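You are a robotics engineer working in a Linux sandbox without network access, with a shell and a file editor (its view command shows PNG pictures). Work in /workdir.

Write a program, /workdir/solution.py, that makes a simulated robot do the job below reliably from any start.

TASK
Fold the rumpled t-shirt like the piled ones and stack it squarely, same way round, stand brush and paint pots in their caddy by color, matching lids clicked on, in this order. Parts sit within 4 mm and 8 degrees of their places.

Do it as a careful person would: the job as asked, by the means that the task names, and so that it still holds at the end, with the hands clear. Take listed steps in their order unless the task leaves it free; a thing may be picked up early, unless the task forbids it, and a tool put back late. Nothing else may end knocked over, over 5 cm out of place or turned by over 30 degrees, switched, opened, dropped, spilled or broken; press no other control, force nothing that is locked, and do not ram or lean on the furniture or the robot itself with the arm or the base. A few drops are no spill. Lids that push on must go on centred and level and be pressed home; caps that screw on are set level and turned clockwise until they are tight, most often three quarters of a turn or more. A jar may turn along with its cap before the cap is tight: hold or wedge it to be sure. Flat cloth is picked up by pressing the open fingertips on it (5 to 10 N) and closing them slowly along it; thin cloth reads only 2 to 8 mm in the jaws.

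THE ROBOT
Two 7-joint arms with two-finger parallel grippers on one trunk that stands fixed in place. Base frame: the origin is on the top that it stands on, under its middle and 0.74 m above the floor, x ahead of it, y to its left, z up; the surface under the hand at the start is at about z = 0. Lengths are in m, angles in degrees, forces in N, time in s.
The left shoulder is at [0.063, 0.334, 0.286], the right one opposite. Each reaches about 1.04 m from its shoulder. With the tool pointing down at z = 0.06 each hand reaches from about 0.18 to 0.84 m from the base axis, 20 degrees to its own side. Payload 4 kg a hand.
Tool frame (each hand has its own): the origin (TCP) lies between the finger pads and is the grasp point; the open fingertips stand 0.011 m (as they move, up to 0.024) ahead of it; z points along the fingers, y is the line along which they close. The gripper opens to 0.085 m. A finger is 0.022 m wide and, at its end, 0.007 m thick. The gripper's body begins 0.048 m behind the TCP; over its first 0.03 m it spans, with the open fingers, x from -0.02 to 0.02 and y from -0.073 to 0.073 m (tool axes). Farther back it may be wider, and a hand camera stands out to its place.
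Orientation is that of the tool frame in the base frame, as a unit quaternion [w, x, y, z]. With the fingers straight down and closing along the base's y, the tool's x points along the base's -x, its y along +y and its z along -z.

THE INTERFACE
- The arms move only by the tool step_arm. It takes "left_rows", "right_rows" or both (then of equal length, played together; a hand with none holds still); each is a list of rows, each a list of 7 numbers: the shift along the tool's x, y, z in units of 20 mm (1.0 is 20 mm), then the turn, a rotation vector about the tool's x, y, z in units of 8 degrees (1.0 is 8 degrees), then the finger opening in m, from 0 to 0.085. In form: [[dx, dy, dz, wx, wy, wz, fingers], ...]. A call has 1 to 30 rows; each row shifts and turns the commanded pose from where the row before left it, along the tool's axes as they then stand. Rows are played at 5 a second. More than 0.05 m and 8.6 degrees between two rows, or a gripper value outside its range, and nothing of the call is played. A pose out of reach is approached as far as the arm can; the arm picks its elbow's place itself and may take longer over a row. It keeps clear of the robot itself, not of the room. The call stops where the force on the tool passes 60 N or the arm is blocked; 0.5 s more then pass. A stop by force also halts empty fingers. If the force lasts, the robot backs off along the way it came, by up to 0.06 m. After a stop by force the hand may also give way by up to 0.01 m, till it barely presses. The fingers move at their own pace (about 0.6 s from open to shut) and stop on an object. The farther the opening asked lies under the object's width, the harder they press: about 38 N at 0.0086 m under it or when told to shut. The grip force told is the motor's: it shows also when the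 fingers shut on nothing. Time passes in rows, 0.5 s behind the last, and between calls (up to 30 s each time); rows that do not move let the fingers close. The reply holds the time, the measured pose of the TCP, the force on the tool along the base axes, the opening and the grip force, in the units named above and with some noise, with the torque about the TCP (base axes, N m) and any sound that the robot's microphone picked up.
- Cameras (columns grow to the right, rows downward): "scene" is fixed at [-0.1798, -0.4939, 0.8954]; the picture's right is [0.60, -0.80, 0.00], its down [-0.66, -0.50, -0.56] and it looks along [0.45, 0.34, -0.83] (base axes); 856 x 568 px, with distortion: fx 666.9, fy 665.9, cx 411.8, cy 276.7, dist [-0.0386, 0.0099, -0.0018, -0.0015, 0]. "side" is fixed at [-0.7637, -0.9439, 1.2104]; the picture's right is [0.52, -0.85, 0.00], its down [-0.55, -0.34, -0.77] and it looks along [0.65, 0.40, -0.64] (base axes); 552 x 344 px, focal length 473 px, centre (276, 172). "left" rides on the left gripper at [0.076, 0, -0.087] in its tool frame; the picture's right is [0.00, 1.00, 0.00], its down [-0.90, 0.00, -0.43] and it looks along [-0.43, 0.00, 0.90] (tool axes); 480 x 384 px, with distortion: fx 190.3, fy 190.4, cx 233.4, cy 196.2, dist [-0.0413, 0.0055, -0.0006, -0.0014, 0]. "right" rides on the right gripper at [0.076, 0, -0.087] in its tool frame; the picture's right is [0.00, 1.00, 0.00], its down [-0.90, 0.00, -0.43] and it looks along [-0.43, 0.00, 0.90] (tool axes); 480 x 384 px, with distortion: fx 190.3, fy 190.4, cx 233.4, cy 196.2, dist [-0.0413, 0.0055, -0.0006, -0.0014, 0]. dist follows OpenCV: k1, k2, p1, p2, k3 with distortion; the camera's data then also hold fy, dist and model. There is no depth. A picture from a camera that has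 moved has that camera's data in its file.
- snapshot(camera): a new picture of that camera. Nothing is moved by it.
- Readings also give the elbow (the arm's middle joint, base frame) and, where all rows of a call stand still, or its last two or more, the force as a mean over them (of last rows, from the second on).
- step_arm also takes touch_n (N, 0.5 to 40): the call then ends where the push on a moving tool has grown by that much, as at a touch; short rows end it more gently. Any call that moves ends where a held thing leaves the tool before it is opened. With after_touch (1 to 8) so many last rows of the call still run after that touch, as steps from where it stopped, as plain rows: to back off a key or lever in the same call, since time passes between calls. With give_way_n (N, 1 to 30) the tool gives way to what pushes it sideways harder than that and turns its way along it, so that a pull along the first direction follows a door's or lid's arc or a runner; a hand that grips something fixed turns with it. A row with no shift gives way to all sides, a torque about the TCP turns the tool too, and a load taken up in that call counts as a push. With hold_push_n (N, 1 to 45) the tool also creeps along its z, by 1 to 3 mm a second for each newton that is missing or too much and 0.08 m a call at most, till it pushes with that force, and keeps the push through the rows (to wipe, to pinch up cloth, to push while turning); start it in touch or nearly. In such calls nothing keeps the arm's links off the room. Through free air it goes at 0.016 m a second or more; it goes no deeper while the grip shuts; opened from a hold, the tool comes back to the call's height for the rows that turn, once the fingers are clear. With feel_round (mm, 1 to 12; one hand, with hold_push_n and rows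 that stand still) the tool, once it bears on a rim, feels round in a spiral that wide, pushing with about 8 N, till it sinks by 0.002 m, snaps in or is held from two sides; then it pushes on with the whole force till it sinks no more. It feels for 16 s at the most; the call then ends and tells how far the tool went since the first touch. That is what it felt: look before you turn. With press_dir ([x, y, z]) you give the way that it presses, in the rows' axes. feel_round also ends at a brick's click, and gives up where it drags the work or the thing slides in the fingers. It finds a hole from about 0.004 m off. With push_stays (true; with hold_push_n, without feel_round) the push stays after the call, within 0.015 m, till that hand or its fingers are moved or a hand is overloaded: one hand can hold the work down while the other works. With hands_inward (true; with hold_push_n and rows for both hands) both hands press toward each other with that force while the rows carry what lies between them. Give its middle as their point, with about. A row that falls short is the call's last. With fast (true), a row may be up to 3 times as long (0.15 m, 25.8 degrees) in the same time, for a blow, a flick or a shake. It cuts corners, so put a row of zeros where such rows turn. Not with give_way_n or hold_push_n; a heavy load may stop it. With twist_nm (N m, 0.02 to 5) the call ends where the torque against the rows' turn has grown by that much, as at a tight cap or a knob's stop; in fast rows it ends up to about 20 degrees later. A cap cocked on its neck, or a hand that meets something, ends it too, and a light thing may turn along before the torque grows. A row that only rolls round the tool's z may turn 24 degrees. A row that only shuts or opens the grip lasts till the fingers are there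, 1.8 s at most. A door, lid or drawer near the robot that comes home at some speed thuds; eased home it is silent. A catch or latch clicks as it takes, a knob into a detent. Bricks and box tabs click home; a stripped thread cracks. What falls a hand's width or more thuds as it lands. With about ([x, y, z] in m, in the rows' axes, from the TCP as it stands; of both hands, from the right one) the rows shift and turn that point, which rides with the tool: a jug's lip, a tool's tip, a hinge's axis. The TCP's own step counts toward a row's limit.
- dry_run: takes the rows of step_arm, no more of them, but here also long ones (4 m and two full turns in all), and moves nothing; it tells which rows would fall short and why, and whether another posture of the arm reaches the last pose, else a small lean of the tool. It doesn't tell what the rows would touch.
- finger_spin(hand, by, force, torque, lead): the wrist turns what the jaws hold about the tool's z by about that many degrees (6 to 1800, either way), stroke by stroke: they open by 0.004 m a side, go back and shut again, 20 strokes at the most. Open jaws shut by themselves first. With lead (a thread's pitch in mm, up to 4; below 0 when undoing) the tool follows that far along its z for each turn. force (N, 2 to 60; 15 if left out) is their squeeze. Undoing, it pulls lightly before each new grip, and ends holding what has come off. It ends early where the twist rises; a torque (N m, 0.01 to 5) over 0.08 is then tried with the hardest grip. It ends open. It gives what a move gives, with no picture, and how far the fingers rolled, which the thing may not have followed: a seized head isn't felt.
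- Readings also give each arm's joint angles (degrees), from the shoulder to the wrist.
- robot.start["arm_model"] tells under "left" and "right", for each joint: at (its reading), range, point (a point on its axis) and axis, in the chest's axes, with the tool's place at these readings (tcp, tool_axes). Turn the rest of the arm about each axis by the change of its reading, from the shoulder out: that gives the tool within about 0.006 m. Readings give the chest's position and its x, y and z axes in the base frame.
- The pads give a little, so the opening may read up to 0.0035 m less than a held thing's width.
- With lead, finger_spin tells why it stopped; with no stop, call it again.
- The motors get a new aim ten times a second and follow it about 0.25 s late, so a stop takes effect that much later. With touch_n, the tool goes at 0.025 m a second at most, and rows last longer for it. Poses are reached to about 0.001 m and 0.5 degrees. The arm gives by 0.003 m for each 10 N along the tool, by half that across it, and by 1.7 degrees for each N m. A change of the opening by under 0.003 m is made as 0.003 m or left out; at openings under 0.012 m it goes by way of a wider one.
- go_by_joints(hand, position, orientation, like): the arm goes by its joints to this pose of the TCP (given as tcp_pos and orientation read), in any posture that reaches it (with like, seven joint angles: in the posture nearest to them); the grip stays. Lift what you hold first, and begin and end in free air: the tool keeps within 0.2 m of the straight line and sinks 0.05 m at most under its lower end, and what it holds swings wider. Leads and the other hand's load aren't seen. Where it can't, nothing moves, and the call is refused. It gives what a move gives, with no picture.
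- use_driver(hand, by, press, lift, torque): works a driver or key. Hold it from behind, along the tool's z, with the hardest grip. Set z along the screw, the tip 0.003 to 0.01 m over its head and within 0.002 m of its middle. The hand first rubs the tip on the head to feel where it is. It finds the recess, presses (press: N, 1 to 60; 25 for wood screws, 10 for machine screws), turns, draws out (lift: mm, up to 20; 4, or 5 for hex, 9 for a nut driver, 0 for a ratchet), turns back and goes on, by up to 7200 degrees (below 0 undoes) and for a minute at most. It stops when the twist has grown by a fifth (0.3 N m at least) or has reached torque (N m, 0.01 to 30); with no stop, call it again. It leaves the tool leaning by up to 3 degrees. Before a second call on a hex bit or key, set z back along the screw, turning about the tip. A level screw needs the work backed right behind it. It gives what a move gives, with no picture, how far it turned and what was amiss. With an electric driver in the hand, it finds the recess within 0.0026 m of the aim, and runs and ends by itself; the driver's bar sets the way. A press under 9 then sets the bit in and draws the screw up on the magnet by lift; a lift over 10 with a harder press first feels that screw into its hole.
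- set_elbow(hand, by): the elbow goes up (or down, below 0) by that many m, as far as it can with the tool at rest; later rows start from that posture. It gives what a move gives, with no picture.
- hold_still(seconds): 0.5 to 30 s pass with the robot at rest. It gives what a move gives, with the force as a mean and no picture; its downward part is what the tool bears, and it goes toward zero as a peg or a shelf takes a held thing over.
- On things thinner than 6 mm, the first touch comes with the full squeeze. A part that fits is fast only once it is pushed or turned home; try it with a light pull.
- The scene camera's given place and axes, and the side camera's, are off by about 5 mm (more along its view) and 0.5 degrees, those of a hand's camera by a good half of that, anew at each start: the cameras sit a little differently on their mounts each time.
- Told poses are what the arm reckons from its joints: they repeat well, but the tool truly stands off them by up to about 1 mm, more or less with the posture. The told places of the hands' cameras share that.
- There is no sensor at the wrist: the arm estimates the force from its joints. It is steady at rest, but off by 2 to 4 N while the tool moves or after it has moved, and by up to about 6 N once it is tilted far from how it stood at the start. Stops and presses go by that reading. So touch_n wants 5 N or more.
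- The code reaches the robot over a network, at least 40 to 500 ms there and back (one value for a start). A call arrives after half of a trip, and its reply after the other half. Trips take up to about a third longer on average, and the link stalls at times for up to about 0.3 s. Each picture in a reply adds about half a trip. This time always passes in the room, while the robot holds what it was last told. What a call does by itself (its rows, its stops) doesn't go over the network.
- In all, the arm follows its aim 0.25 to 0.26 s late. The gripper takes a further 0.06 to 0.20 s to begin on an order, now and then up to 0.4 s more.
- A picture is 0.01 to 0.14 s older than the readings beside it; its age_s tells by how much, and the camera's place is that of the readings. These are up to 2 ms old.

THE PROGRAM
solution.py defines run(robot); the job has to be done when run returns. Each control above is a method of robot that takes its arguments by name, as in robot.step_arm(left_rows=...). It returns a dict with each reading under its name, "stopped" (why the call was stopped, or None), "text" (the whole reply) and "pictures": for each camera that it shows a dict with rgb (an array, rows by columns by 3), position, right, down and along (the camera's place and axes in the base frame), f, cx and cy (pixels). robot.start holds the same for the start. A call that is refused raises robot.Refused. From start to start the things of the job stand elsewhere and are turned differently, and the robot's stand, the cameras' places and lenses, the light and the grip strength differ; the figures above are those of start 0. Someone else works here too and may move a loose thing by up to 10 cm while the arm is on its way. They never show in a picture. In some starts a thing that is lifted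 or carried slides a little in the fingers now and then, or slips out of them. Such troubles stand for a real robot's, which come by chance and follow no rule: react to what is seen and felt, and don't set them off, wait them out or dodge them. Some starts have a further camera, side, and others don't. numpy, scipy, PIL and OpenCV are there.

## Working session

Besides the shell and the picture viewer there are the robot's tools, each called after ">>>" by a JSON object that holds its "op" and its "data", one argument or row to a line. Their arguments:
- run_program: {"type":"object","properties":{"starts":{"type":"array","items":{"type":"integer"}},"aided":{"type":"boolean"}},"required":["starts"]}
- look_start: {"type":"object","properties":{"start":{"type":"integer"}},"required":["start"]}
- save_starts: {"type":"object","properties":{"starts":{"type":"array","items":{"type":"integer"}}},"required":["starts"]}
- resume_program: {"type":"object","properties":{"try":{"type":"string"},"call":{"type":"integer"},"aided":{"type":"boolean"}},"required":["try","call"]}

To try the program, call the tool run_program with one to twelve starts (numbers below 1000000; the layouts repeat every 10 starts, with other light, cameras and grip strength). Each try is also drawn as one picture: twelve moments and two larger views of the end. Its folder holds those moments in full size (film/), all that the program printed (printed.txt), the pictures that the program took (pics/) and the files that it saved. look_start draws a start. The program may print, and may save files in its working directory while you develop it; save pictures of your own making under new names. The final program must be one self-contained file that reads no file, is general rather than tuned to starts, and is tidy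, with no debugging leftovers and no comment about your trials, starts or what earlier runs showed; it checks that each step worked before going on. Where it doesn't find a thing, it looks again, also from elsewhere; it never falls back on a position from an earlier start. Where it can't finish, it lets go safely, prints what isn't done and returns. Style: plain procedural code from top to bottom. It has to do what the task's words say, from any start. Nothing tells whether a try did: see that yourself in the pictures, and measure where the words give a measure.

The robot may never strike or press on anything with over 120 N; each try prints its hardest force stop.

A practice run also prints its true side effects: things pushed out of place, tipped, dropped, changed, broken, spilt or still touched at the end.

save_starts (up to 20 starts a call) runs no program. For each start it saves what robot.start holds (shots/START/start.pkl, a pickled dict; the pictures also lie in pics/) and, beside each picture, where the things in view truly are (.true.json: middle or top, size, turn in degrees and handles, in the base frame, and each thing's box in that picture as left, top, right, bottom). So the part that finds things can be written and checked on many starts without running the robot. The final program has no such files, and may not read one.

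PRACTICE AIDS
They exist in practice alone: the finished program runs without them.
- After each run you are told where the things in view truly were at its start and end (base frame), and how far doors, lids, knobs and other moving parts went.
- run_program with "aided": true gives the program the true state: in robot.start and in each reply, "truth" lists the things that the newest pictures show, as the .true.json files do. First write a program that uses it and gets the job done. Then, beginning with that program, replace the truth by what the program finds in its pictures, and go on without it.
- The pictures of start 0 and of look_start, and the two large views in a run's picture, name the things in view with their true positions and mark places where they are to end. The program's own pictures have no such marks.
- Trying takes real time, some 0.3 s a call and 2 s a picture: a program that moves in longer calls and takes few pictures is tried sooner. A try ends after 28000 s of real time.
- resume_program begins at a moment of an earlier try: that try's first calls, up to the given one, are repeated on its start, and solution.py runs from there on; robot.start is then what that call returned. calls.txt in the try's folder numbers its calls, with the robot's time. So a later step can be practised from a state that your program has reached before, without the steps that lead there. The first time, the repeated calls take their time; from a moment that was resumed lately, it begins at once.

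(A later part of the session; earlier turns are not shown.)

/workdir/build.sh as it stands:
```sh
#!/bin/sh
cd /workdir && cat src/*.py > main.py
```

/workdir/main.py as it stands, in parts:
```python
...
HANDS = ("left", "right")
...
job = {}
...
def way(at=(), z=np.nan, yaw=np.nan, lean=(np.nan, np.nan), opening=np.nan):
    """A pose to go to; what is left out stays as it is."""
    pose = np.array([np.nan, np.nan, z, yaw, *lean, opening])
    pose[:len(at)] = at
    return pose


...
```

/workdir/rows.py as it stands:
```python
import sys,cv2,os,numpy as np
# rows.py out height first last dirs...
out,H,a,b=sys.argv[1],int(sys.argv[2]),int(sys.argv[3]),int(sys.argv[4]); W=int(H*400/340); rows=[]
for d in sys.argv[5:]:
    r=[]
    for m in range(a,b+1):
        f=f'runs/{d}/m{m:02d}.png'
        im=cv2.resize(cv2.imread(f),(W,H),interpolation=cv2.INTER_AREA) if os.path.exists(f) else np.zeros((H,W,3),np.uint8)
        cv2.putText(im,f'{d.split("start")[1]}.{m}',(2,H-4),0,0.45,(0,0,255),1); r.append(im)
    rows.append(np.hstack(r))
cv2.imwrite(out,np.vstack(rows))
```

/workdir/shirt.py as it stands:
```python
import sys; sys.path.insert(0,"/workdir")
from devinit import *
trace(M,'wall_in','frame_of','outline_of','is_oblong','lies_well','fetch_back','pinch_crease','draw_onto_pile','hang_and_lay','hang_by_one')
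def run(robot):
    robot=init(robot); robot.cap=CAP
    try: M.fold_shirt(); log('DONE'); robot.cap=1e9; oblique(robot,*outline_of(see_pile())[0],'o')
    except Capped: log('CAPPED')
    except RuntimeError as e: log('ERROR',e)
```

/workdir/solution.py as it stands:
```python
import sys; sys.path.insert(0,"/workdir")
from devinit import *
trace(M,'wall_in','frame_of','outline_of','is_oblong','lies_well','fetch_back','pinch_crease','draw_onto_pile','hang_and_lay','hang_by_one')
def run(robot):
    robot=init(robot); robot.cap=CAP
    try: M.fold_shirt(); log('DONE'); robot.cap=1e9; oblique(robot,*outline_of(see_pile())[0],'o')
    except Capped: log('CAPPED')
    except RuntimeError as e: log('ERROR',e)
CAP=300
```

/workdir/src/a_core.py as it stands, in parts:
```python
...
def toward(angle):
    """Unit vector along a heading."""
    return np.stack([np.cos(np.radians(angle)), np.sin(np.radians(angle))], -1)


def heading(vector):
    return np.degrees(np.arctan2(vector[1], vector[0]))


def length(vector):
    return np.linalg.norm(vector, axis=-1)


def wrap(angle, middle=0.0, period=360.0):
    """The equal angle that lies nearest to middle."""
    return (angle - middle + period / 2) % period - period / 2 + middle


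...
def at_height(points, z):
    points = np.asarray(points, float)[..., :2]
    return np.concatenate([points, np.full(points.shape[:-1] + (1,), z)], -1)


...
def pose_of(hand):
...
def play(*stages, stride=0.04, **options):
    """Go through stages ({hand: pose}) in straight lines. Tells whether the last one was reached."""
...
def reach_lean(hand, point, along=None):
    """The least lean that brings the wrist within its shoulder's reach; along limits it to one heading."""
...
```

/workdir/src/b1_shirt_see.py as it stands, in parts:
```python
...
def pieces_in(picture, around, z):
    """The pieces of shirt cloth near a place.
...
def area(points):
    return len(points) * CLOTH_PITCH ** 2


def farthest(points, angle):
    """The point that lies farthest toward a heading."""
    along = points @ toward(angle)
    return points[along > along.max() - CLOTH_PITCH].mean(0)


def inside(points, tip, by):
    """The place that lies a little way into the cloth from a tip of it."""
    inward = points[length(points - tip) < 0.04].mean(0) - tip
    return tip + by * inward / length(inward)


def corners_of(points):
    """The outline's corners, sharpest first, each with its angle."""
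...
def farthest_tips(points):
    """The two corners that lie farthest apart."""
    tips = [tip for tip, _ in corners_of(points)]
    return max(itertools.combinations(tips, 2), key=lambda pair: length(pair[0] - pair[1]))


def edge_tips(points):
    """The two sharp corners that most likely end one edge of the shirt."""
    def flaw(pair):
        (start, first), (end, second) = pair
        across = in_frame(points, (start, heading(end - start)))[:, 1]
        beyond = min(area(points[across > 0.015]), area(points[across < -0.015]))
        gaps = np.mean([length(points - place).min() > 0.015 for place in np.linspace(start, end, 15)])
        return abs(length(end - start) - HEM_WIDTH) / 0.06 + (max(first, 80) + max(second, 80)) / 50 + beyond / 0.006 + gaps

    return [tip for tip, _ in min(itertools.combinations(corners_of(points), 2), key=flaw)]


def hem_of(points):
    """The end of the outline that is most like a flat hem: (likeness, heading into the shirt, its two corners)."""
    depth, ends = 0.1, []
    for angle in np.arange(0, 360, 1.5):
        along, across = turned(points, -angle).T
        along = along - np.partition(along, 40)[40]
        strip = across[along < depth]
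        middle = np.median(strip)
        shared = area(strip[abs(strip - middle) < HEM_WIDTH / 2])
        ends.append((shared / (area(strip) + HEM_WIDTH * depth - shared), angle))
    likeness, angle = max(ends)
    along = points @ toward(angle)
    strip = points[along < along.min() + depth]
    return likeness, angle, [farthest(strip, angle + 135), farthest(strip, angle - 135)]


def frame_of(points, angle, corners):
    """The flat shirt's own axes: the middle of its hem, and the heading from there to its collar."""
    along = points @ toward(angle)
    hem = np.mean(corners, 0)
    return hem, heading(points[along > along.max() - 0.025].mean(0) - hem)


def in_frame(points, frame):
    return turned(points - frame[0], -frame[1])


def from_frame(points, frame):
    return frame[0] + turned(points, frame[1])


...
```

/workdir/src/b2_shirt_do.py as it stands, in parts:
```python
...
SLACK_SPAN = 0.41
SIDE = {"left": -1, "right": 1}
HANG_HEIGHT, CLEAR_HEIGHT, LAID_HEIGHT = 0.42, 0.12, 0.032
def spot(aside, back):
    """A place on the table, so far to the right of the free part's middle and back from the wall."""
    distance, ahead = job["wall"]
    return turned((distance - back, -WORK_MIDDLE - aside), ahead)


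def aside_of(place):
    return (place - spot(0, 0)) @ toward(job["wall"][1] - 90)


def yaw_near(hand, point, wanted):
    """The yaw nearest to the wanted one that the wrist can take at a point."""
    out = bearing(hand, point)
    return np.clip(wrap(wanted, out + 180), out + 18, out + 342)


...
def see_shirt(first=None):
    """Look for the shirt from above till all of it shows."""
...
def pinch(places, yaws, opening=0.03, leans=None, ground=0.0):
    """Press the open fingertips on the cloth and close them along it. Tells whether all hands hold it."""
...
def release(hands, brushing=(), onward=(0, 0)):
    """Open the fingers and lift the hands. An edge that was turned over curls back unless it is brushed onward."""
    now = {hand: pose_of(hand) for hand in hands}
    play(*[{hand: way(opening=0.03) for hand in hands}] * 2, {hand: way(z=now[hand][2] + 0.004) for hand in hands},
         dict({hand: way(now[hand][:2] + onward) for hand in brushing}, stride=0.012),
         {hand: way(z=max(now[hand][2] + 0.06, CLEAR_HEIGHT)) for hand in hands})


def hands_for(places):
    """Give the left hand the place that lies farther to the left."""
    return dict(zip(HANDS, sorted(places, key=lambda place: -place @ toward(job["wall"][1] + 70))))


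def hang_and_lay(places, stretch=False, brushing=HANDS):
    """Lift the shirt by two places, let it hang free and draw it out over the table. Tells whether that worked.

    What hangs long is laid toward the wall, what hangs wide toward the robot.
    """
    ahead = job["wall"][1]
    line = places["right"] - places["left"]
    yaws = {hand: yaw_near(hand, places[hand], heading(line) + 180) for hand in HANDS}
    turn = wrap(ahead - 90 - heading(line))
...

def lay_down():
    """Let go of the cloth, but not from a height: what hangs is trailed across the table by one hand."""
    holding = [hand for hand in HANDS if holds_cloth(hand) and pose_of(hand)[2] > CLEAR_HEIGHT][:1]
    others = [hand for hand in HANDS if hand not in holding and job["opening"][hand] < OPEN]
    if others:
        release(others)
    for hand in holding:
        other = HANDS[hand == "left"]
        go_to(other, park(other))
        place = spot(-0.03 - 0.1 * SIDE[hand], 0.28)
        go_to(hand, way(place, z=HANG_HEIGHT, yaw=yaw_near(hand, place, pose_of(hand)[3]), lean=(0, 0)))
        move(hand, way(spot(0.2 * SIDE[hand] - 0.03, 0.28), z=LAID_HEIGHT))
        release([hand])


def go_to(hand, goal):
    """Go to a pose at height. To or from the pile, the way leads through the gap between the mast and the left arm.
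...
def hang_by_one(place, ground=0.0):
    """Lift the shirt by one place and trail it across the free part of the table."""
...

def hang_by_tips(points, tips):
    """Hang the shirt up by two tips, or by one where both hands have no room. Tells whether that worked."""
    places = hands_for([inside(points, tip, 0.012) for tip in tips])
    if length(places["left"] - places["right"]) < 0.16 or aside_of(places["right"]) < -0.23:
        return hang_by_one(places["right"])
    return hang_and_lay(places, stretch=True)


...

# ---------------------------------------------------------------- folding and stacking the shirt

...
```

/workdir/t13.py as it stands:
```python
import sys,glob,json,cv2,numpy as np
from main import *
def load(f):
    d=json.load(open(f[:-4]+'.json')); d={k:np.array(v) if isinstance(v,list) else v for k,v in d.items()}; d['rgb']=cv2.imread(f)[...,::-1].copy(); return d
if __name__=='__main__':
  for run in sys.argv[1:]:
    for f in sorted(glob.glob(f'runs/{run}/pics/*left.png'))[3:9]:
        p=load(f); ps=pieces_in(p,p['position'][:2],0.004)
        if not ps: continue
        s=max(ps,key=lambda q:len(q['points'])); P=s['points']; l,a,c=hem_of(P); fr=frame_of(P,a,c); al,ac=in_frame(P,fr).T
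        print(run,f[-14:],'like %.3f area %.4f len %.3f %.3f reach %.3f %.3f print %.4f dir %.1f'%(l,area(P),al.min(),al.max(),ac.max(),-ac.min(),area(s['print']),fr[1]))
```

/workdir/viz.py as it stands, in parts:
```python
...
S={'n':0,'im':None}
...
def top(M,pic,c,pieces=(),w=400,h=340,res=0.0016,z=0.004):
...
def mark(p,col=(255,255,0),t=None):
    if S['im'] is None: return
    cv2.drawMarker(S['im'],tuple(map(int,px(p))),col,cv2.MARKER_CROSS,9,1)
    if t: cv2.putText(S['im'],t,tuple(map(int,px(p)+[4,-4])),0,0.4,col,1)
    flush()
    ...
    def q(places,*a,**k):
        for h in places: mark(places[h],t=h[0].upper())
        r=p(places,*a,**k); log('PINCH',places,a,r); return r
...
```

```bash
cd /workdir; python - <<'EOF'
p='src/b2_shirt_do.py'; s=open(p).read()
def rep(a,b):
    global s
    assert s.count(a)==1,(s.count(a),a); s=s.replace(a,b)
rep('''    return np.clip(wrap(wanted, out + 180), out + 18, out + 342)''','''    return np.clip(wanted, out + 18, out + 342)''')
a=s.index('def hang_and_lay'); b=s.index('def lay_down')
s=s[:a]+'''def hang_and_lay(places, outward, stretch=False, brushing=()):
    """Lift the shirt by two places, let it hang free and draw it out over the table.

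    Outward is toward the wall, else it goes toward the robot. Tells whether that worked.
    """
    ahead = job["wall"][1]
    places = dict(zip(HANDS, sorted(places, key=lambda place: -place @ toward(ahead + 70))))
    line = places["right"] - places["left"]
    yaws = {hand: yaw_near(hand, places[hand], wrap(heading(line) + 180, ahead + 90)) for hand in HANDS}

    def stage(span, back, z, **more):
        spots = {hand: at_height(spot(SIDE[hand] * span / 2, back), z) for hand in HANDS}
        return dict({hand: way(spots[hand], yaw=ahead + 90, lean=reach_lean(hand, spots[hand])) for hand in HANDS}, **more)

    span = min(length(line) - 0.002, SLACK_SPAN)
    if pinch(places, yaws) and play(stage(span, 0.29, HANG_HEIGHT)):
        while stretch and span < SLACK_SPAN:
            taut = not play(stage(SLACK_SPAN, 0.29, HANG_HEIGHT, stride=0.005), touch_n=5)
            reached = length((pose_of("left") - pose_of("right"))[:2]) - 0.02 if taut else SLACK_SPAN
            stretch, span = reached > span + 0.005, reached
        drop = 0.3 if span > 0.36 else 0.375
        first, last = (0.115 + drop, 0.115) if outward else (0.08, 0.08 + drop)
        path = [(first, HANG_HEIGHT), (first, drop + 0.01), (last, LAID_HEIGHT)]
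        if all(map(holds_cloth, HANDS)) and play(*[stage(span, back, z) for back, z in path]):
            release(HANDS, brushing, 0.035 * toward(ahead))
            return True
    lay_down()
    return False


'''+s[b:]
a=s.index('def hands_for'); b=s.index('def hang_and_lay')
s=s[:a]+s[b:]
rep('''        place = spot(-0.03 - 0.1 * SIDE[hand], 0.28)
        go_to(hand, way(place, z=HANG_HEIGHT, yaw=yaw_near(hand, place, pose_of(hand)[3]), lean=(0, 0)))
''','''        place = at_height(spot(-0.03 - 0.1 * SIDE[hand], 0.28), HANG_HEIGHT)
        go_to(hand, way(place, yaw=yaw_near(hand, place, pose_of(hand)[3]), lean=reach_lean(hand, place)))
''')
rep('''z=LAID_HEIGHT))
        release([hand])''','''z=LAID_HEIGHT, lean=(0, 0)))
        release([hand])''')
a=s.index('def hang_by_tips'); b=s.index('# ---------------------------------------------------------------- folding and')
s=s[:a]+'''def hang_by_tips(points, tips, outward):
    """Hang the shirt up by two tips, or by one where both hands have no room. Tells whether that worked."""
    places = [inside(points, tip, 0.012) for tip in tips]
    rightmost = max(places, key=aside_of)
    if length(places[0] - places[1]) < 0.16 or aside_of(rightmost) < -0.23:
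        return hang_by_one(rightmost)
    return hang_and_lay(places, outward, stretch=True)


def spread_shirt():
    """Hang the shirt up and lay it down till it lies flat on its face, its hem toward the wall.

    The end that hangs free falls open, so it is the next to be held. Returns the shirt's own axes, and the shirt.
    """
    ahead = job["wall"][1]
    held, outward, misses, leeway = None, False, 0, 0.0
    for attempt in range(36):
        shirt = see_shirt()
        points = shirt["points"]
        likeness, angle, corners = hem_of(points)
        frame = frame_of(points, angle, corners)
        along, across = in_frame(points, frame).T
        askew = abs(wrap(frame[1] - ahead - 180))
        has_hem = likeness > 0.9 and area(points) > 0.06
        is_open = held == "hem" and has_hem and askew < 12 and np.ptp(along) > 0.33
        tips = end_tips(points, ahead + 180 * outward)
        if is_open and area(shirt["print"]) > 0.001:
            held, hung = "side", hang_and_lay(from_frame([[0.015, 0.13], [0.31, 0.13]], frame), True)
        elif is_open and np.ptp(along) > 0.368 - leeway and min(across.max(), -across.min()) > 0.165 - leeway:
            return frame, shirt
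        elif misses > 1:
            held, hung = None, hang_by_one(inside(points, farthest(points, ahead + 130 * misses), 0.015))
        elif has_hem and held != "hem":
            places = [inside(points, corner, 0.017) for corner in corners]
            held, outward, hung = "hem", True, hang_and_lay(places, True, brushing=HANDS if askew > 45 else ())
        elif held and attempt % 9 and length(tips[0] - tips[1]) > 0.16:
            held, outward, hung = "end", not outward, hang_by_tips(points, tips, not outward)
        else:
            held, outward, hung = "tips", False, hang_by_tips(points, farthest_tips(points), False)
        held, misses, leeway = held if hung else None, 0 if hung else misses + 1, leeway + 0.004 * is_open
    raise RuntimeError("the shirt does not come to lie flat")


'''+s[b:]
open(p,'w').write(s)
p='src/b1_shirt_see.py'; s=open(p).read()
a=s.index('def edge_tips'); b=s.index('def hem_of')
s=s[:a]+'''def end_tips(points, angle):
    """The two outer corners of the end that lies toward a heading; sharp ones are preferred."""
    corners = corners_of(points)
    return [max(corners, key=lambda corner: corner[0] @ toward(angle + side) - 0.0012 * max(corner[1], 80))[0]
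            for side in (50, -50)]


'''+s[b:]
open(p,'w').write(s)
EOF
./build.sh; cat > t14.py <<'EOF'
from t13 import *
ims=[]
import viz,main as M
for run,k in (('036_start67',None),):
    for f in sorted(glob.glob(f'runs/{run}/pics/*left.png'))[4:]:
        p=load(f); ps=pieces_in(p,p['position'][:2],0.004)
        s=max(ps,key=lambda q:len(q['points'])); P=s['points']; l,a,c=hem_of(P)
        viz.flush=lambda:None; viz.log=lambda *a:None
        viz.top(M,p,P.mean(0),[s])
        for t in end_tips(P,45): viz.mark(t,(255,255,0))
        for t in end_tips(P,225): viz.mark(t,(0,255,255))
        im=viz.S['im']; cv2.putText(im,'%.2f %.3f'%(l,area(P)),(5,330),0,0.6,(255,0,0),2); ims.append(im[...,::-1])
ims+=[ims[0]*0]*(-len(ims)%5)
cv2.imwrite('v/a.png',cv2.resize(np.vstack([np.hstack(ims[i:i+5]) for i in range(0,len(ims),5)]),None,fx=.75,fy=.75,interpolation=cv2.INTER_AREA))
for run in glob.glob('runs/03[36]_start*'):
    fs=sorted(glob.glob(f'{run}/pics/*left.png'))
    f=fs[5]; p=load(f); ps=pieces_in(p,p['position'][:2],0.004)
    s=max(ps,key=lambda q:len(q['points'])); P=s['points']; l,a,c=hem_of(P); fr=frame_of(P,a,c); al,ac=in_frame(P,fr).T
    print(run,'like %.3f len %.3f reach %.3f %.3f'%(l,np.ptp(al),ac.max(),-ac.min()))
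EOF
python t14.py
```

```text
runs/036_start61 like 0.975 len 0.378 reach 0.183 0.197
runs/036_start63 like 0.970 len 0.372 reach 0.172 0.200
runs/033_start50 like 0.965 len 0.382 reach 0.191 0.196
runs/033_start57 like 0.530 len 0.180 reach 0.113 0.092
runs/033_start54 like 0.971 len 0.379 reach 0.200 0.220
runs/036_start65 like 0.974 len 0.370 reach 0.193 0.199
runs/033_start52 like 0.967 len 0.381 reach 0.198 0.189
runs/036_start67 like 0.861 len 0.390 reach 0.300 0.132
runs/036_start62 like 0.963 len 0.372 reach 0.181 0.223
runs/033_start51 like 0.965 len 0.370 reach 0.189 0.219
runs/036_start69 like 0.949 len 0.364 reach 0.196 0.174
runs/036_start64 like 0.973 len 0.373 reach 0.180 0.195
runs/033_start56 like 0.978 len 0.375 reach 0.174 0.197
```

View /workdir/v/a.png

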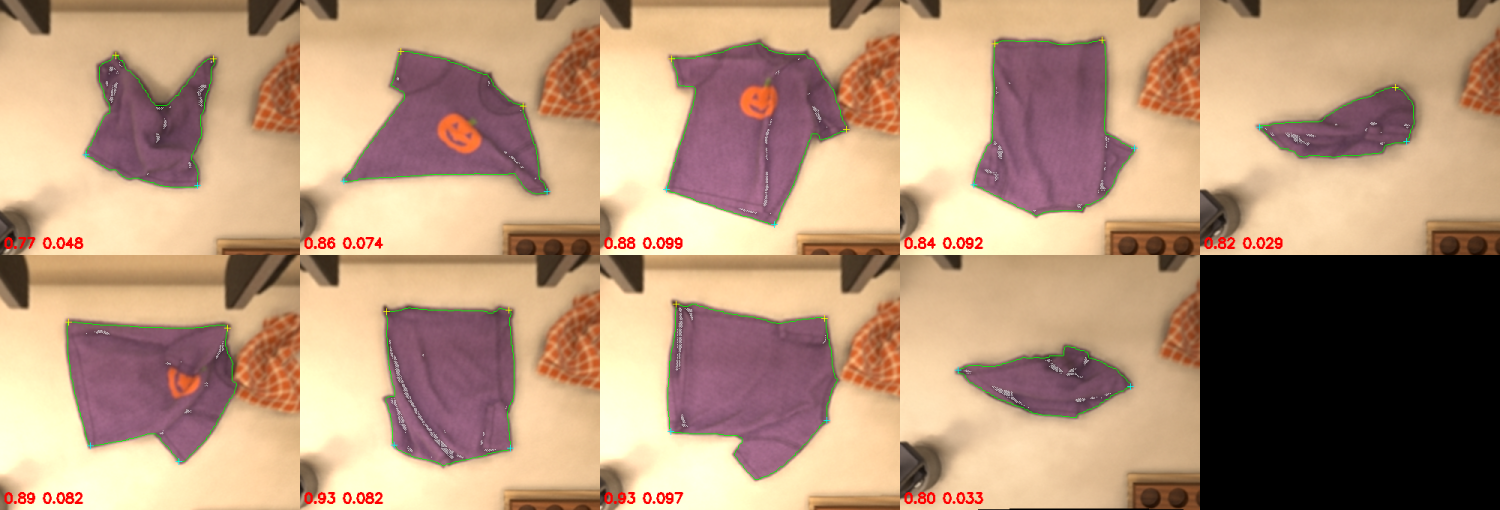

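```bash
cd /workdir; sed -i 's/np.ptp(along) > 0.368 - leeway/np.ptp(along) > 0.365 - leeway/' src/b2_shirt_do.py; ./build.sh; cp shirt.py solution.py; echo "CAP=240" >> solution.py; python -m pyflakes main.py
```

```text
python3.13: No module named pyflakes
```

>>> {"op": "run_program", "data": {
  "starts": [71,72,73,74,75,77],
  "aided": true
}}

```text
start 71: the program ran to its end; ended at 244 s after 83 calls; force stops 0; side effects: tee is still touched; picture: runs/037_start71/film.png
truly, at the start (base frame, m): purple t-shirt middle [0.104, -0.134, 0.032], its own corners (two of the hem, then the upper outer ends) [[0.059, -0.216, 0.004], [0.127, -0.165, 0.001], [0.207, -0.132, 0.003], [0.017, -0.099, 0.009]], the middle of its top edge [0.129, -0.047, 0.01], 22% lying open; orange paint pot middle [0.329, -0.47, 0.028], turned -45.0 degrees; black paint pot middle [0.38, -0.521, 0.028], turned -45.0 degrees; green paint pot middle [0.278, -0.419, 0.028], turned -45.0 degrees; stencil brush middle [0.237, -0.562, 0.042], turned -45.0 degrees; orange pot lid middle [0.334, -0.572, 0.012], turned -45.0 degrees; black pot lid middle [0.227, -0.465, 0.012], turned -45.0 degrees; green pot lid middle [0.281, -0.518, 0.012], turned -45.0 degrees; paint caddy middle [0.392, -0.407, 0.018], turned -45.0 degrees; paint board middle [0.322, -0.477, 0.003], turned -45.0 degrees
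truly, at the end (base frame, m): purple t-shirt middle [0.41, -0.114, 0.007], its own corners (two of the hem, then the upper outer ends) [[0.179, 0.022, 0.016], [0.401, 0.092, 0.002], [0.596, -0.103, 0.009], [0.441, -0.121, 0.014]], the middle of its top edge [0.49, -0.273, 0.002], 63% lying open; orange paint pot middle [0.329, -0.47, 0.028], turned -45.0 degrees; black paint pot middle [0.38, -0.521, 0.028], turned -45.0 degrees; green paint pot middle [0.278, -0.419, 0.028], turned -45.0 degrees; stencil brush middle [0.237, -0.562, 0.042], turned -45.0 degrees; orange pot lid middle [0.334, -0.572, 0.012], turned -45.0 degrees; black pot lid middle [0.227, -0.465, 0.012], turned -45.0 degrees; green pot lid middle [0.281, -0.518, 0.012], turned -45.0 degrees; paint caddy middle [0.392, -0.407, 0.018], turned -45.0 degrees; orange napkin middle [0.701, -0.183, 0.014], its own corners [[0.766, -0.192, 0.001], [0.746, -0.101, 0.004], [0.599, -0.204, 0.001], [0.738, -0.294, 0.001]], 34% lying open; paint board middle [0.322, -0.477, 0.003], turned -45.0 degrees; folded purple t-shirt middle [-0.186, 0.067, 0.03], turned -49.0 degrees; folded purple t-shirt middle [-0.185, 0.074, 0.01], turned -51.0 degrees

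start 72: the program ran to its end; ended at 240 s after 90 calls; force stops 0; side effects: none; picture: runs/037_start72/film.png
truly, at the start (base frame, m): purple t-shirt middle [0.069, -0.169, 0.032], its own corners (two of the hem, then the upper outer ends) [[0.023, -0.251, 0.004], [0.091, -0.201, 0.001], [0.172, -0.167, 0.003], [-0.018, -0.134, 0.009]], the middle of its top edge [0.094, -0.082, 0.01], 22% lying open; orange paint pot middle [0.293, -0.506, 0.028], turned -45.0 degrees; black paint pot middle [0.344, -0.556, 0.028], turned -45.0 degrees; green paint pot middle [0.243, -0.455, 0.028], turned -45.0 degrees; stencil brush middle [0.202, -0.598, 0.042], turned -45.0 degrees; orange pot lid middle [0.299, -0.607, 0.012], turned -45.0 degrees; black pot lid middle [0.192, -0.5, 0.012], turned -45.0 degrees; green pot lid middle [0.245, -0.554, 0.012], turned -45.0 degrees; paint board middle [0.286, -0.513, 0.003], turned -45.0 degrees; paint caddy middle [0.357, -0.442, 0.018], turned -45.0 degrees
truly, at the end (base frame, m): purple t-shirt middle [0.342, -0.051, 0.018], its own corners (two of the hem, then the upper outer ends) [[0.279, 0.005, 0.002], [0.263, -0.079, 0.002], [0.494, -0.216, 0.019], [0.309, 0.024, 0.005]], the middle of its top edge [0.321, -0.129, 0.006], 29% lying open; orange paint pot middle [0.293, -0.506, 0.028], turned -45.0 degrees; black paint pot middle [0.344, -0.556, 0.028], turned -45.0 degrees; green paint pot middle [0.243, -0.455, 0.028], turned -45.0 degrees; stencil brush middle [0.202, -0.598, 0.042], turned -45.0 degrees; orange pot lid middle [0.299, -0.607, 0.012], turned -45.0 degrees; black pot lid middle [0.192, -0.5, 0.012], turned -45.0 degrees; green pot lid middle [0.245, -0.554, 0.012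], turned -45.0 degrees; paint caddy middle [0.357, -0.442, 0.018], turned -45.0 degrees; orange napkin middle [0.666, -0.219, 0.014], its own corners [[0.731, -0.228, 0.001], [0.711, -0.136, 0.004], [0.562, -0.237, 0.001], [0.702, -0.329, 0.001]], 34% lying open; paint board middle [0.286, -0.513, 0.003], turned -45.0 degrees

start 73: the program ran to its end; ended at 243 s after 91 calls; force stops 0; side effects: none; picture: runs/037_start73/film.png
truly, at the start (base frame, m): purple t-shirt middle [0.14, -0.169, 0.032], its own corners (two of the hem, then the upper outer ends) [[0.094, -0.251, 0.004], [0.162, -0.201, 0.001], [0.242, -0.167, 0.003], [0.052, -0.134, 0.009]], the middle of its top edge [0.165, -0.082, 0.01], 22% lying open; orange paint pot middle [0.364, -0.506, 0.028], turned -45.0 degrees; black paint pot middle [0.415, -0.556, 0.028], turned -45.0 degrees; green paint pot middle [0.313, -0.455, 0.028], turned -45.0 degrees; stencil brush middle [0.272, -0.598, 0.042], turned -45.0 degrees; orange pot lid middle [0.37, -0.607, 0.012], turned -45.0 degrees; black pot lid middle [0.262, -0.5, 0.012], turned -45.0 degrees; green pot lid middle [0.316, -0.554, 0.012], turned -45.0 degrees; paint board middle [0.357, -0.513, 0.003], turned -45.0 degrees; paint caddy middle [0.428, -0.442, 0.018], turned -45.0 degrees
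truly, at the end (base frame, m): purple t-shirt middle [0.279, 0.045, 0.016], its own corners (two of the hem, then the upper outer ends) [[0.367, -0.02, 0.002], [0.396, -0.077, 0.008], [0.293, 0.072, 0.003], [0.231, 0.085, 0.005]], the middle of its top edge [0.293, 0.136, 0.003], 29% lying open; orange paint pot middle [0.364, -0.506, 0.028], turned -45.0 degrees; black paint pot middle [0.415, -0.556, 0.028], turned -45.0 degrees; green paint pot middle [0.313, -0.455, 0.028], turned -45.0 degrees; stencil brush middle [0.272, -0.598, 0.042], turned -45.0 degrees; orange pot lid middle [0.37, -0.607, 0.012], turned -45.0 degrees; black pot lid middle [0.262, -0.5, 0.012], turned -45.0 degrees; green pot lid middle [0.316, -0.554, 0.012], turned -45.0 degrees; paint caddy middle [0.428, -0.442, 0.018], turned -45.0 degrees; paint board middle [0.357, -0.513, 0.003], turned -45.0 degrees; orange napkin middle [0.737, -0.219, 0.014], its own corners [[0.801, -0.228, 0.001], [0.782, -0.136, 0.004], [0.633, -0.237, 0.001], [0.773, -0.329, 0.001]], 34% lying open

start 74: the program ran to its end; ended at 240 s after 85 calls; force stops 0; side effects: tee is still touched; picture: runs/037_start74/film.png
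truly, at the start (base frame, m): purple t-shirt middle [0.14, -0.169, 0.032], its own corners (two of the hem, then the upper outer ends) [[0.094, -0.251, 0.004], [0.162, -0.201, 0.001], [0.242, -0.167, 0.003], [0.052, -0.134, 0.009]], the middle of its top edge [0.165, -0.082, 0.01], 22% lying open; orange paint pot middle [0.364, -0.506, 0.028], turned -45.0 degrees; black paint pot middle [0.415, -0.556, 0.028], turned -45.0 degrees; green paint pot middle [0.313, -0.455, 0.028], turned -45.0 degrees; stencil brush middle [0.272, -0.598, 0.042], turned -45.0 degrees; orange pot lid middle [0.37, -0.607, 0.012], turned -45.0 degrees; black pot lid middle [0.262, -0.5, 0.012], turned -45.0 degrees; green pot lid middle [0.316, -0.554, 0.012], turned -45.0 degrees; paint caddy middle [0.428, -0.442, 0.018], turned -45.0 degrees; paint board middle [0.357, -0.513, 0.003], turned -45.0 degrees
truly, at the end (base frame, m): purple t-shirt middle [0.353, -0.032, 0.339], its own corners (two of the hem, then the upper outer ends) [[0.287, 0.029, 0.229], [0.378, -0.076, 0.208], [0.528, -0.202, 0.393], [0.319, -0.012, 0.284]], the middle of its top edge [0.393, -0.053, 0.274], 15% lying open; orange paint pot middle [0.364, -0.506, 0.028], turned -45.0 degrees; black paint pot middle [0.415, -0.556, 0.028], turned -45.0 degrees; green paint pot middle [0.313, -0.455, 0.028], turned -45.0 degrees; stencil brush middle [0.272, -0.598, 0.042], turned -45.0 degrees; orange pot lid middle [0.37, -0.607, 0.012], turned -45.0 degrees; black pot lid middle [0.262, -0.5, 0.012], turned -45.0 degrees; green pot lid middle [0.316, -0.554, 0.012], turned -45.0 degrees

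start 75: the program ran to its end; ended at 243 s after 87 calls; force stops 0; side effects: tee is still touched; picture: runs/037_start75/film.png
truly, at the start (base frame, m): purple t-shirt middle [0.14, -0.099, 0.032], its own corners (two of the hem, then the upper outer ends) [[0.094, -0.18, 0.004], [0.162, -0.13, 0.001], [0.242, -0.096, 0.003], [0.052, -0.063, 0.009]], the middle of its top edge [0.165, -0.012, 0.01], 22% lying open; orange paint pot middle [0.364, -0.435, 0.028], turned -45.0 degrees; black paint pot middle [0.415, -0.486, 0.028], turned -45.0 degrees; green paint pot middle [0.313, -0.384, 0.028], turned -45.0 degrees; stencil brush middle [0.272, -0.527, 0.042], turned -45.0 degrees; orange pot lid middle [0.37, -0.537, 0.012], turned -45.0 degrees; black pot lid middle [0.262, -0.429, 0.012], turned -45.0 degrees; green pot lid middle [0.316, -0.483, 0.012], turned -45.0 degrees; paint board middle [0.357, -0.442, 0.003], turned -45.0 degrees; paint caddy middle [0.428, -0.371, 0.018], turned -45.0 degrees
truly, at the end (base frame, m): purple t-shirt middle [0.523, -0.115, 0.305], its own corners (two of the hem, then the upper outer ends) [[0.512, -0.097, 0.248], [0.498, -0.11, 0.169], [0.592, -0.149, 0.159], [0.554, -0.095, 0.289]], the middle of its top edge [0.536, -0.09, 0.25], 12% lying open; orange paint pot middle [0.364, -0.435, 0.028], turned -45.0 degrees; black paint pot middle [0.415, -0.486, 0.028], turned -45.0 degrees; green paint pot middle [0.313, -0.384, 0.028], turned -45.0 degrees; stencil brush middle [0.272, -0.527, 0.042], turned -45.0 degrees; orange pot lid middle [0.37, -0.537, 0.012], turned -45.0 degrees; black pot lid middle [0.262, -0.429, 0.012], turned -45.0 degrees; green pot lid middle [0.316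, -0.483, 0.012], turned -45.0 degrees; paint caddy middle [0.428, -0.371, 0.018], turned -45.0 degrees; paint board middle [0.357, -0.442, 0.003], turned -45.0 degrees; orange napkin middle [0.737, -0.148, 0.014], its own corners [[0.801, -0.157, 0.001], [0.782, -0.065, 0.004], [0.633, -0.167, 0.001], [0.773, -0.258, 0.001]], 34% lying open

start 77: the program ran to its end; ended at 236 s after 78 calls; force stops 0; side effects: none; picture: runs/037_start77/film.png
truly, at the start (base frame, m): purple t-shirt middle [0.069, -0.169, 0.032], its own corners (two of the hem, then the upper outer ends) [[0.023, -0.251, 0.004], [0.091, -0.201, 0.001], [0.172, -0.167, 0.003], [-0.018, -0.134, 0.009]], the middle of its top edge [0.094, -0.082, 0.01], 22% lying open; orange paint pot middle [0.293, -0.506, 0.028], turned -45.0 degrees; black paint pot middle [0.344, -0.556, 0.028], turned -45.0 degrees; green paint pot middle [0.243, -0.455, 0.028], turned -45.0 degrees; stencil brush middle [0.202, -0.598, 0.042], turned -45.0 degrees; orange pot lid middle [0.299, -0.607, 0.012], turned -45.0 degrees; black pot lid middle [0.192, -0.5, 0.012], turned -45.0 degrees; green pot lid middle [0.245, -0.554, 0.012], turned -45.0 degrees; paint board middle [0.286, -0.513, 0.003], turned -45.0 degrees
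truly, at the end (base frame, m): purple t-shirt middle [-0.137, 0.112, 0.054], its own corners (two of the hem, then the upper outer ends) [[-0.158, 0.217, 0.045], [-0.058, 0.136, 0.045], [-0.086, 0.136, 0.046], [-0.141, 0.128, 0.054]], the middle of its top edge [-0.072, 0.196, 0.043], 29% lying open; orange paint pot middle [0.293, -0.506, 0.028], turned -45.0 degrees; black paint pot middle [0.344, -0.556, 0.028], turned -45.0 degrees; green paint pot middle [0.243, -0.455, 0.028], turned -45.0 degrees; stencil brush middle [0.202, -0.598, 0.042], turned -45.0 degrees; orange pot lid middle [0.299, -0.607, 0.012], turned -45.0 degrees; black pot lid middle [0.192, -0.5, 0.012], turned -45.0 degrees; green pot lid middle [0.245, -0.554, 0.012], turned -45.0 degrees; folded purple t-shirt middle [-0.121, 0.128, 0.03], turned -36.0 degrees; folded purple t-shirt middle [-0.124, 0.138, 0.01], turned -39.0 degrees; paint caddy middle [0.357, -0.442, 0.018], turned -45.0 degrees; orange napkin middle [0.666, -0.219, 0.014], its own corners [[0.731, -0.228, 0.001], [0.711, -0.136, 0.004], [0.562, -0.237, 0.001], [0.702, -0.329, 0.001]], 34% lying open; paint board middle [0.286, -0.513, 0.003], turned -45.0 degrees; red tape gun middle [-0.323, 0.428, 0.029], turned 55.0 degrees
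```

```bash
cd /workdir; python rows.py v/a.png 160 4 13 037_start71 037_start72 037_start73 037_start74 037_start75 037_start77; for s in 71 72 73 74 75 77; do echo == $s; grep -h -E "IS_OBLONG|LIES|FETCH|DRAW|PINCH_CR|DONE|ERROR|leant|STOP|REFUSED" runs/037_start$s/log.txt | sed -e 's/<pic>//; s/(\[[^)]*)//; s/ l\[.*ev=[-0-9.]*//' | cut -c1-200; done
```

```text
== 71
IS_OBLONG   (0.3850, 0.1760) (0.0300, 0.0220) -> True
IS_OBLONG   (0.3850, 0.1760) (0.0300, 0.0220) -> False
IS_OBLONG   (0.3850, 0.1760) (0.0300, 0.0220) -> False
IS_OBLONG   [0.197 0.176] 0.0220 -> False
#52 t=158.6 rt=1323 {'touch_n': 5} STOP stopped in row 8 (right hand): touch 
#53 t=160.1 rt=1343 {'touch_n': 5} STOP stopped in row 4 (left hand): touch 
#54 t=161.4 rt=1357 {'touch_n': 5} STOP stopped in row 4 (left hand): touch 
#55 t=162.7 rt=1366 {'touch_n': 5} STOP stopped in row 3 (right hand): touch 
#80 t=237.0 rt=1931 {'touch_n': 5} STOP stopped in row 8 (right hand): touch 
#81 t=238.4 rt=1943 {'touch_n': 5} STOP stopped in row 3 (right hand): touch 
== 72
IS_OBLONG   (0.3850, 0.1760) (0.0300, 0.0220) -> True
IS_OBLONG   (0.3850, 0.1760) (0.0300, 0.0220) -> False
IS_OBLONG   (0.3850, 0.1760) (0.0300, 0.0220) -> False
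IS_OBLONG   [0.197 0.176] 0.0220 -> True
PINCH_CREASE   -> False
FETCH_BACK  -> None
#78 t=215.4 rt=1445 {'touch_n': 5} STOP stopped in row 10 (left hand): touch 
#79 t=217.0 rt=1494 {'touch_n': 5} STOP stopped in row 4 (left hand): touch 
#80 t=218.5 rt=1526 {'touch_n': 5} STOP stopped in row 4 (right hand): touch 
#81 t=220.0 rt=1551 {'touch_n': 5} STOP stopped in row 4 (left hand): touch 
== 73
IS_OBLONG   (0.3850, 0.1760) (0.0300, 0.0220) -> True
IS_OBLONG   (0.3850, 0.1760) (0.0300, 0.0220) -> False
IS_OBLONG   (0.3850, 0.1760) (0.0300, 0.0220) -> False
IS_OBLONG   [0.197 0.176] 0.0220 -> True
PINCH_CREASE   -> True
DRAW_ONTO_PILE  0.1980 -> True
LIES_WELL  -> False
FETCH_BACK  -> None
== 74
IS_OBLONG   (0.3850, 0.1760) (0.0300, 0.0220) -> True
IS_OBLONG   (0.3850, 0.1760) (0.0300, 0.0220) -> False
IS_OBLONG   (0.3850, 0.1760) (0.0300, 0.0220) -> False
IS_OBLONG   [0.197 0.176] 0.0220 -> True
PINCH_CREASE   -> False
FETCH_BACK  -> None
#68 t=199.7 rt=1403 {'touch_n': 5} STOP stopped in row 9 (left hand): touch 
#69 t=201.3 rt=1411 {'touch_n': 5} STOP stopped in row 5 (left hand): touch 
#70 t=202.6 rt=1418 {'touch_n': 5} STOP stopped in row 4 (right hand): touch 
#71 t=203.9 rt=1426 {'touch_n': 5} STOP stopped in row 4 (left hand): touch 
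#72 t=205.2 rt=1437 {'touch_n': 5} STOP stopped in row 4 (right hand): the held thing left the tool 
#84 t=238.9 rt=1823 {'touch_n': 5} STOP stopped in row 10 (left hand): touch 
== 75
IS_OBLONG   (0.3850, 0.1760) (0.0300, 0.0220) -> True
IS_OBLONG   (0.3850, 0.1760) (0.0300, 0.0220) -> False
IS_OBLONG   (0.3850, 0.1760) (0.0300, 0.0220) -> False
IS_OBLONG   [0.197 0.176] 0.0220 -> True
PINCH_CREASE   -> False
FETCH_BACK  -> None
#81 t=230.0 rt=1685 {'touch_n': 5} STOP stopped in row 8 (right hand): touch 
#82 t=231.5 rt=1710 {'touch_n': 5} STOP stopped in row 4 (right hand): touch 
#83 t=232.9 rt=1749 {'touch_n': 5} STOP stopped in row 4 (left hand): touch 
== 77
IS_OBLONG   (0.3850, 0.1760) (0.0300, 0.0220) -> True
IS_OBLONG   (0.3850, 0.1760) (0.0300, 0.0220) -> False
IS_OBLONG   (0.3850, 0.1760) (0.0300, 0.0220) -> False
IS_OBLONG   [0.197 0.176] 0.0220 -> True
PINCH_CREASE   -> True
DRAW_ONTO_PILE  0.1945 -> True
LIES_WELL  -> True
DONE
```

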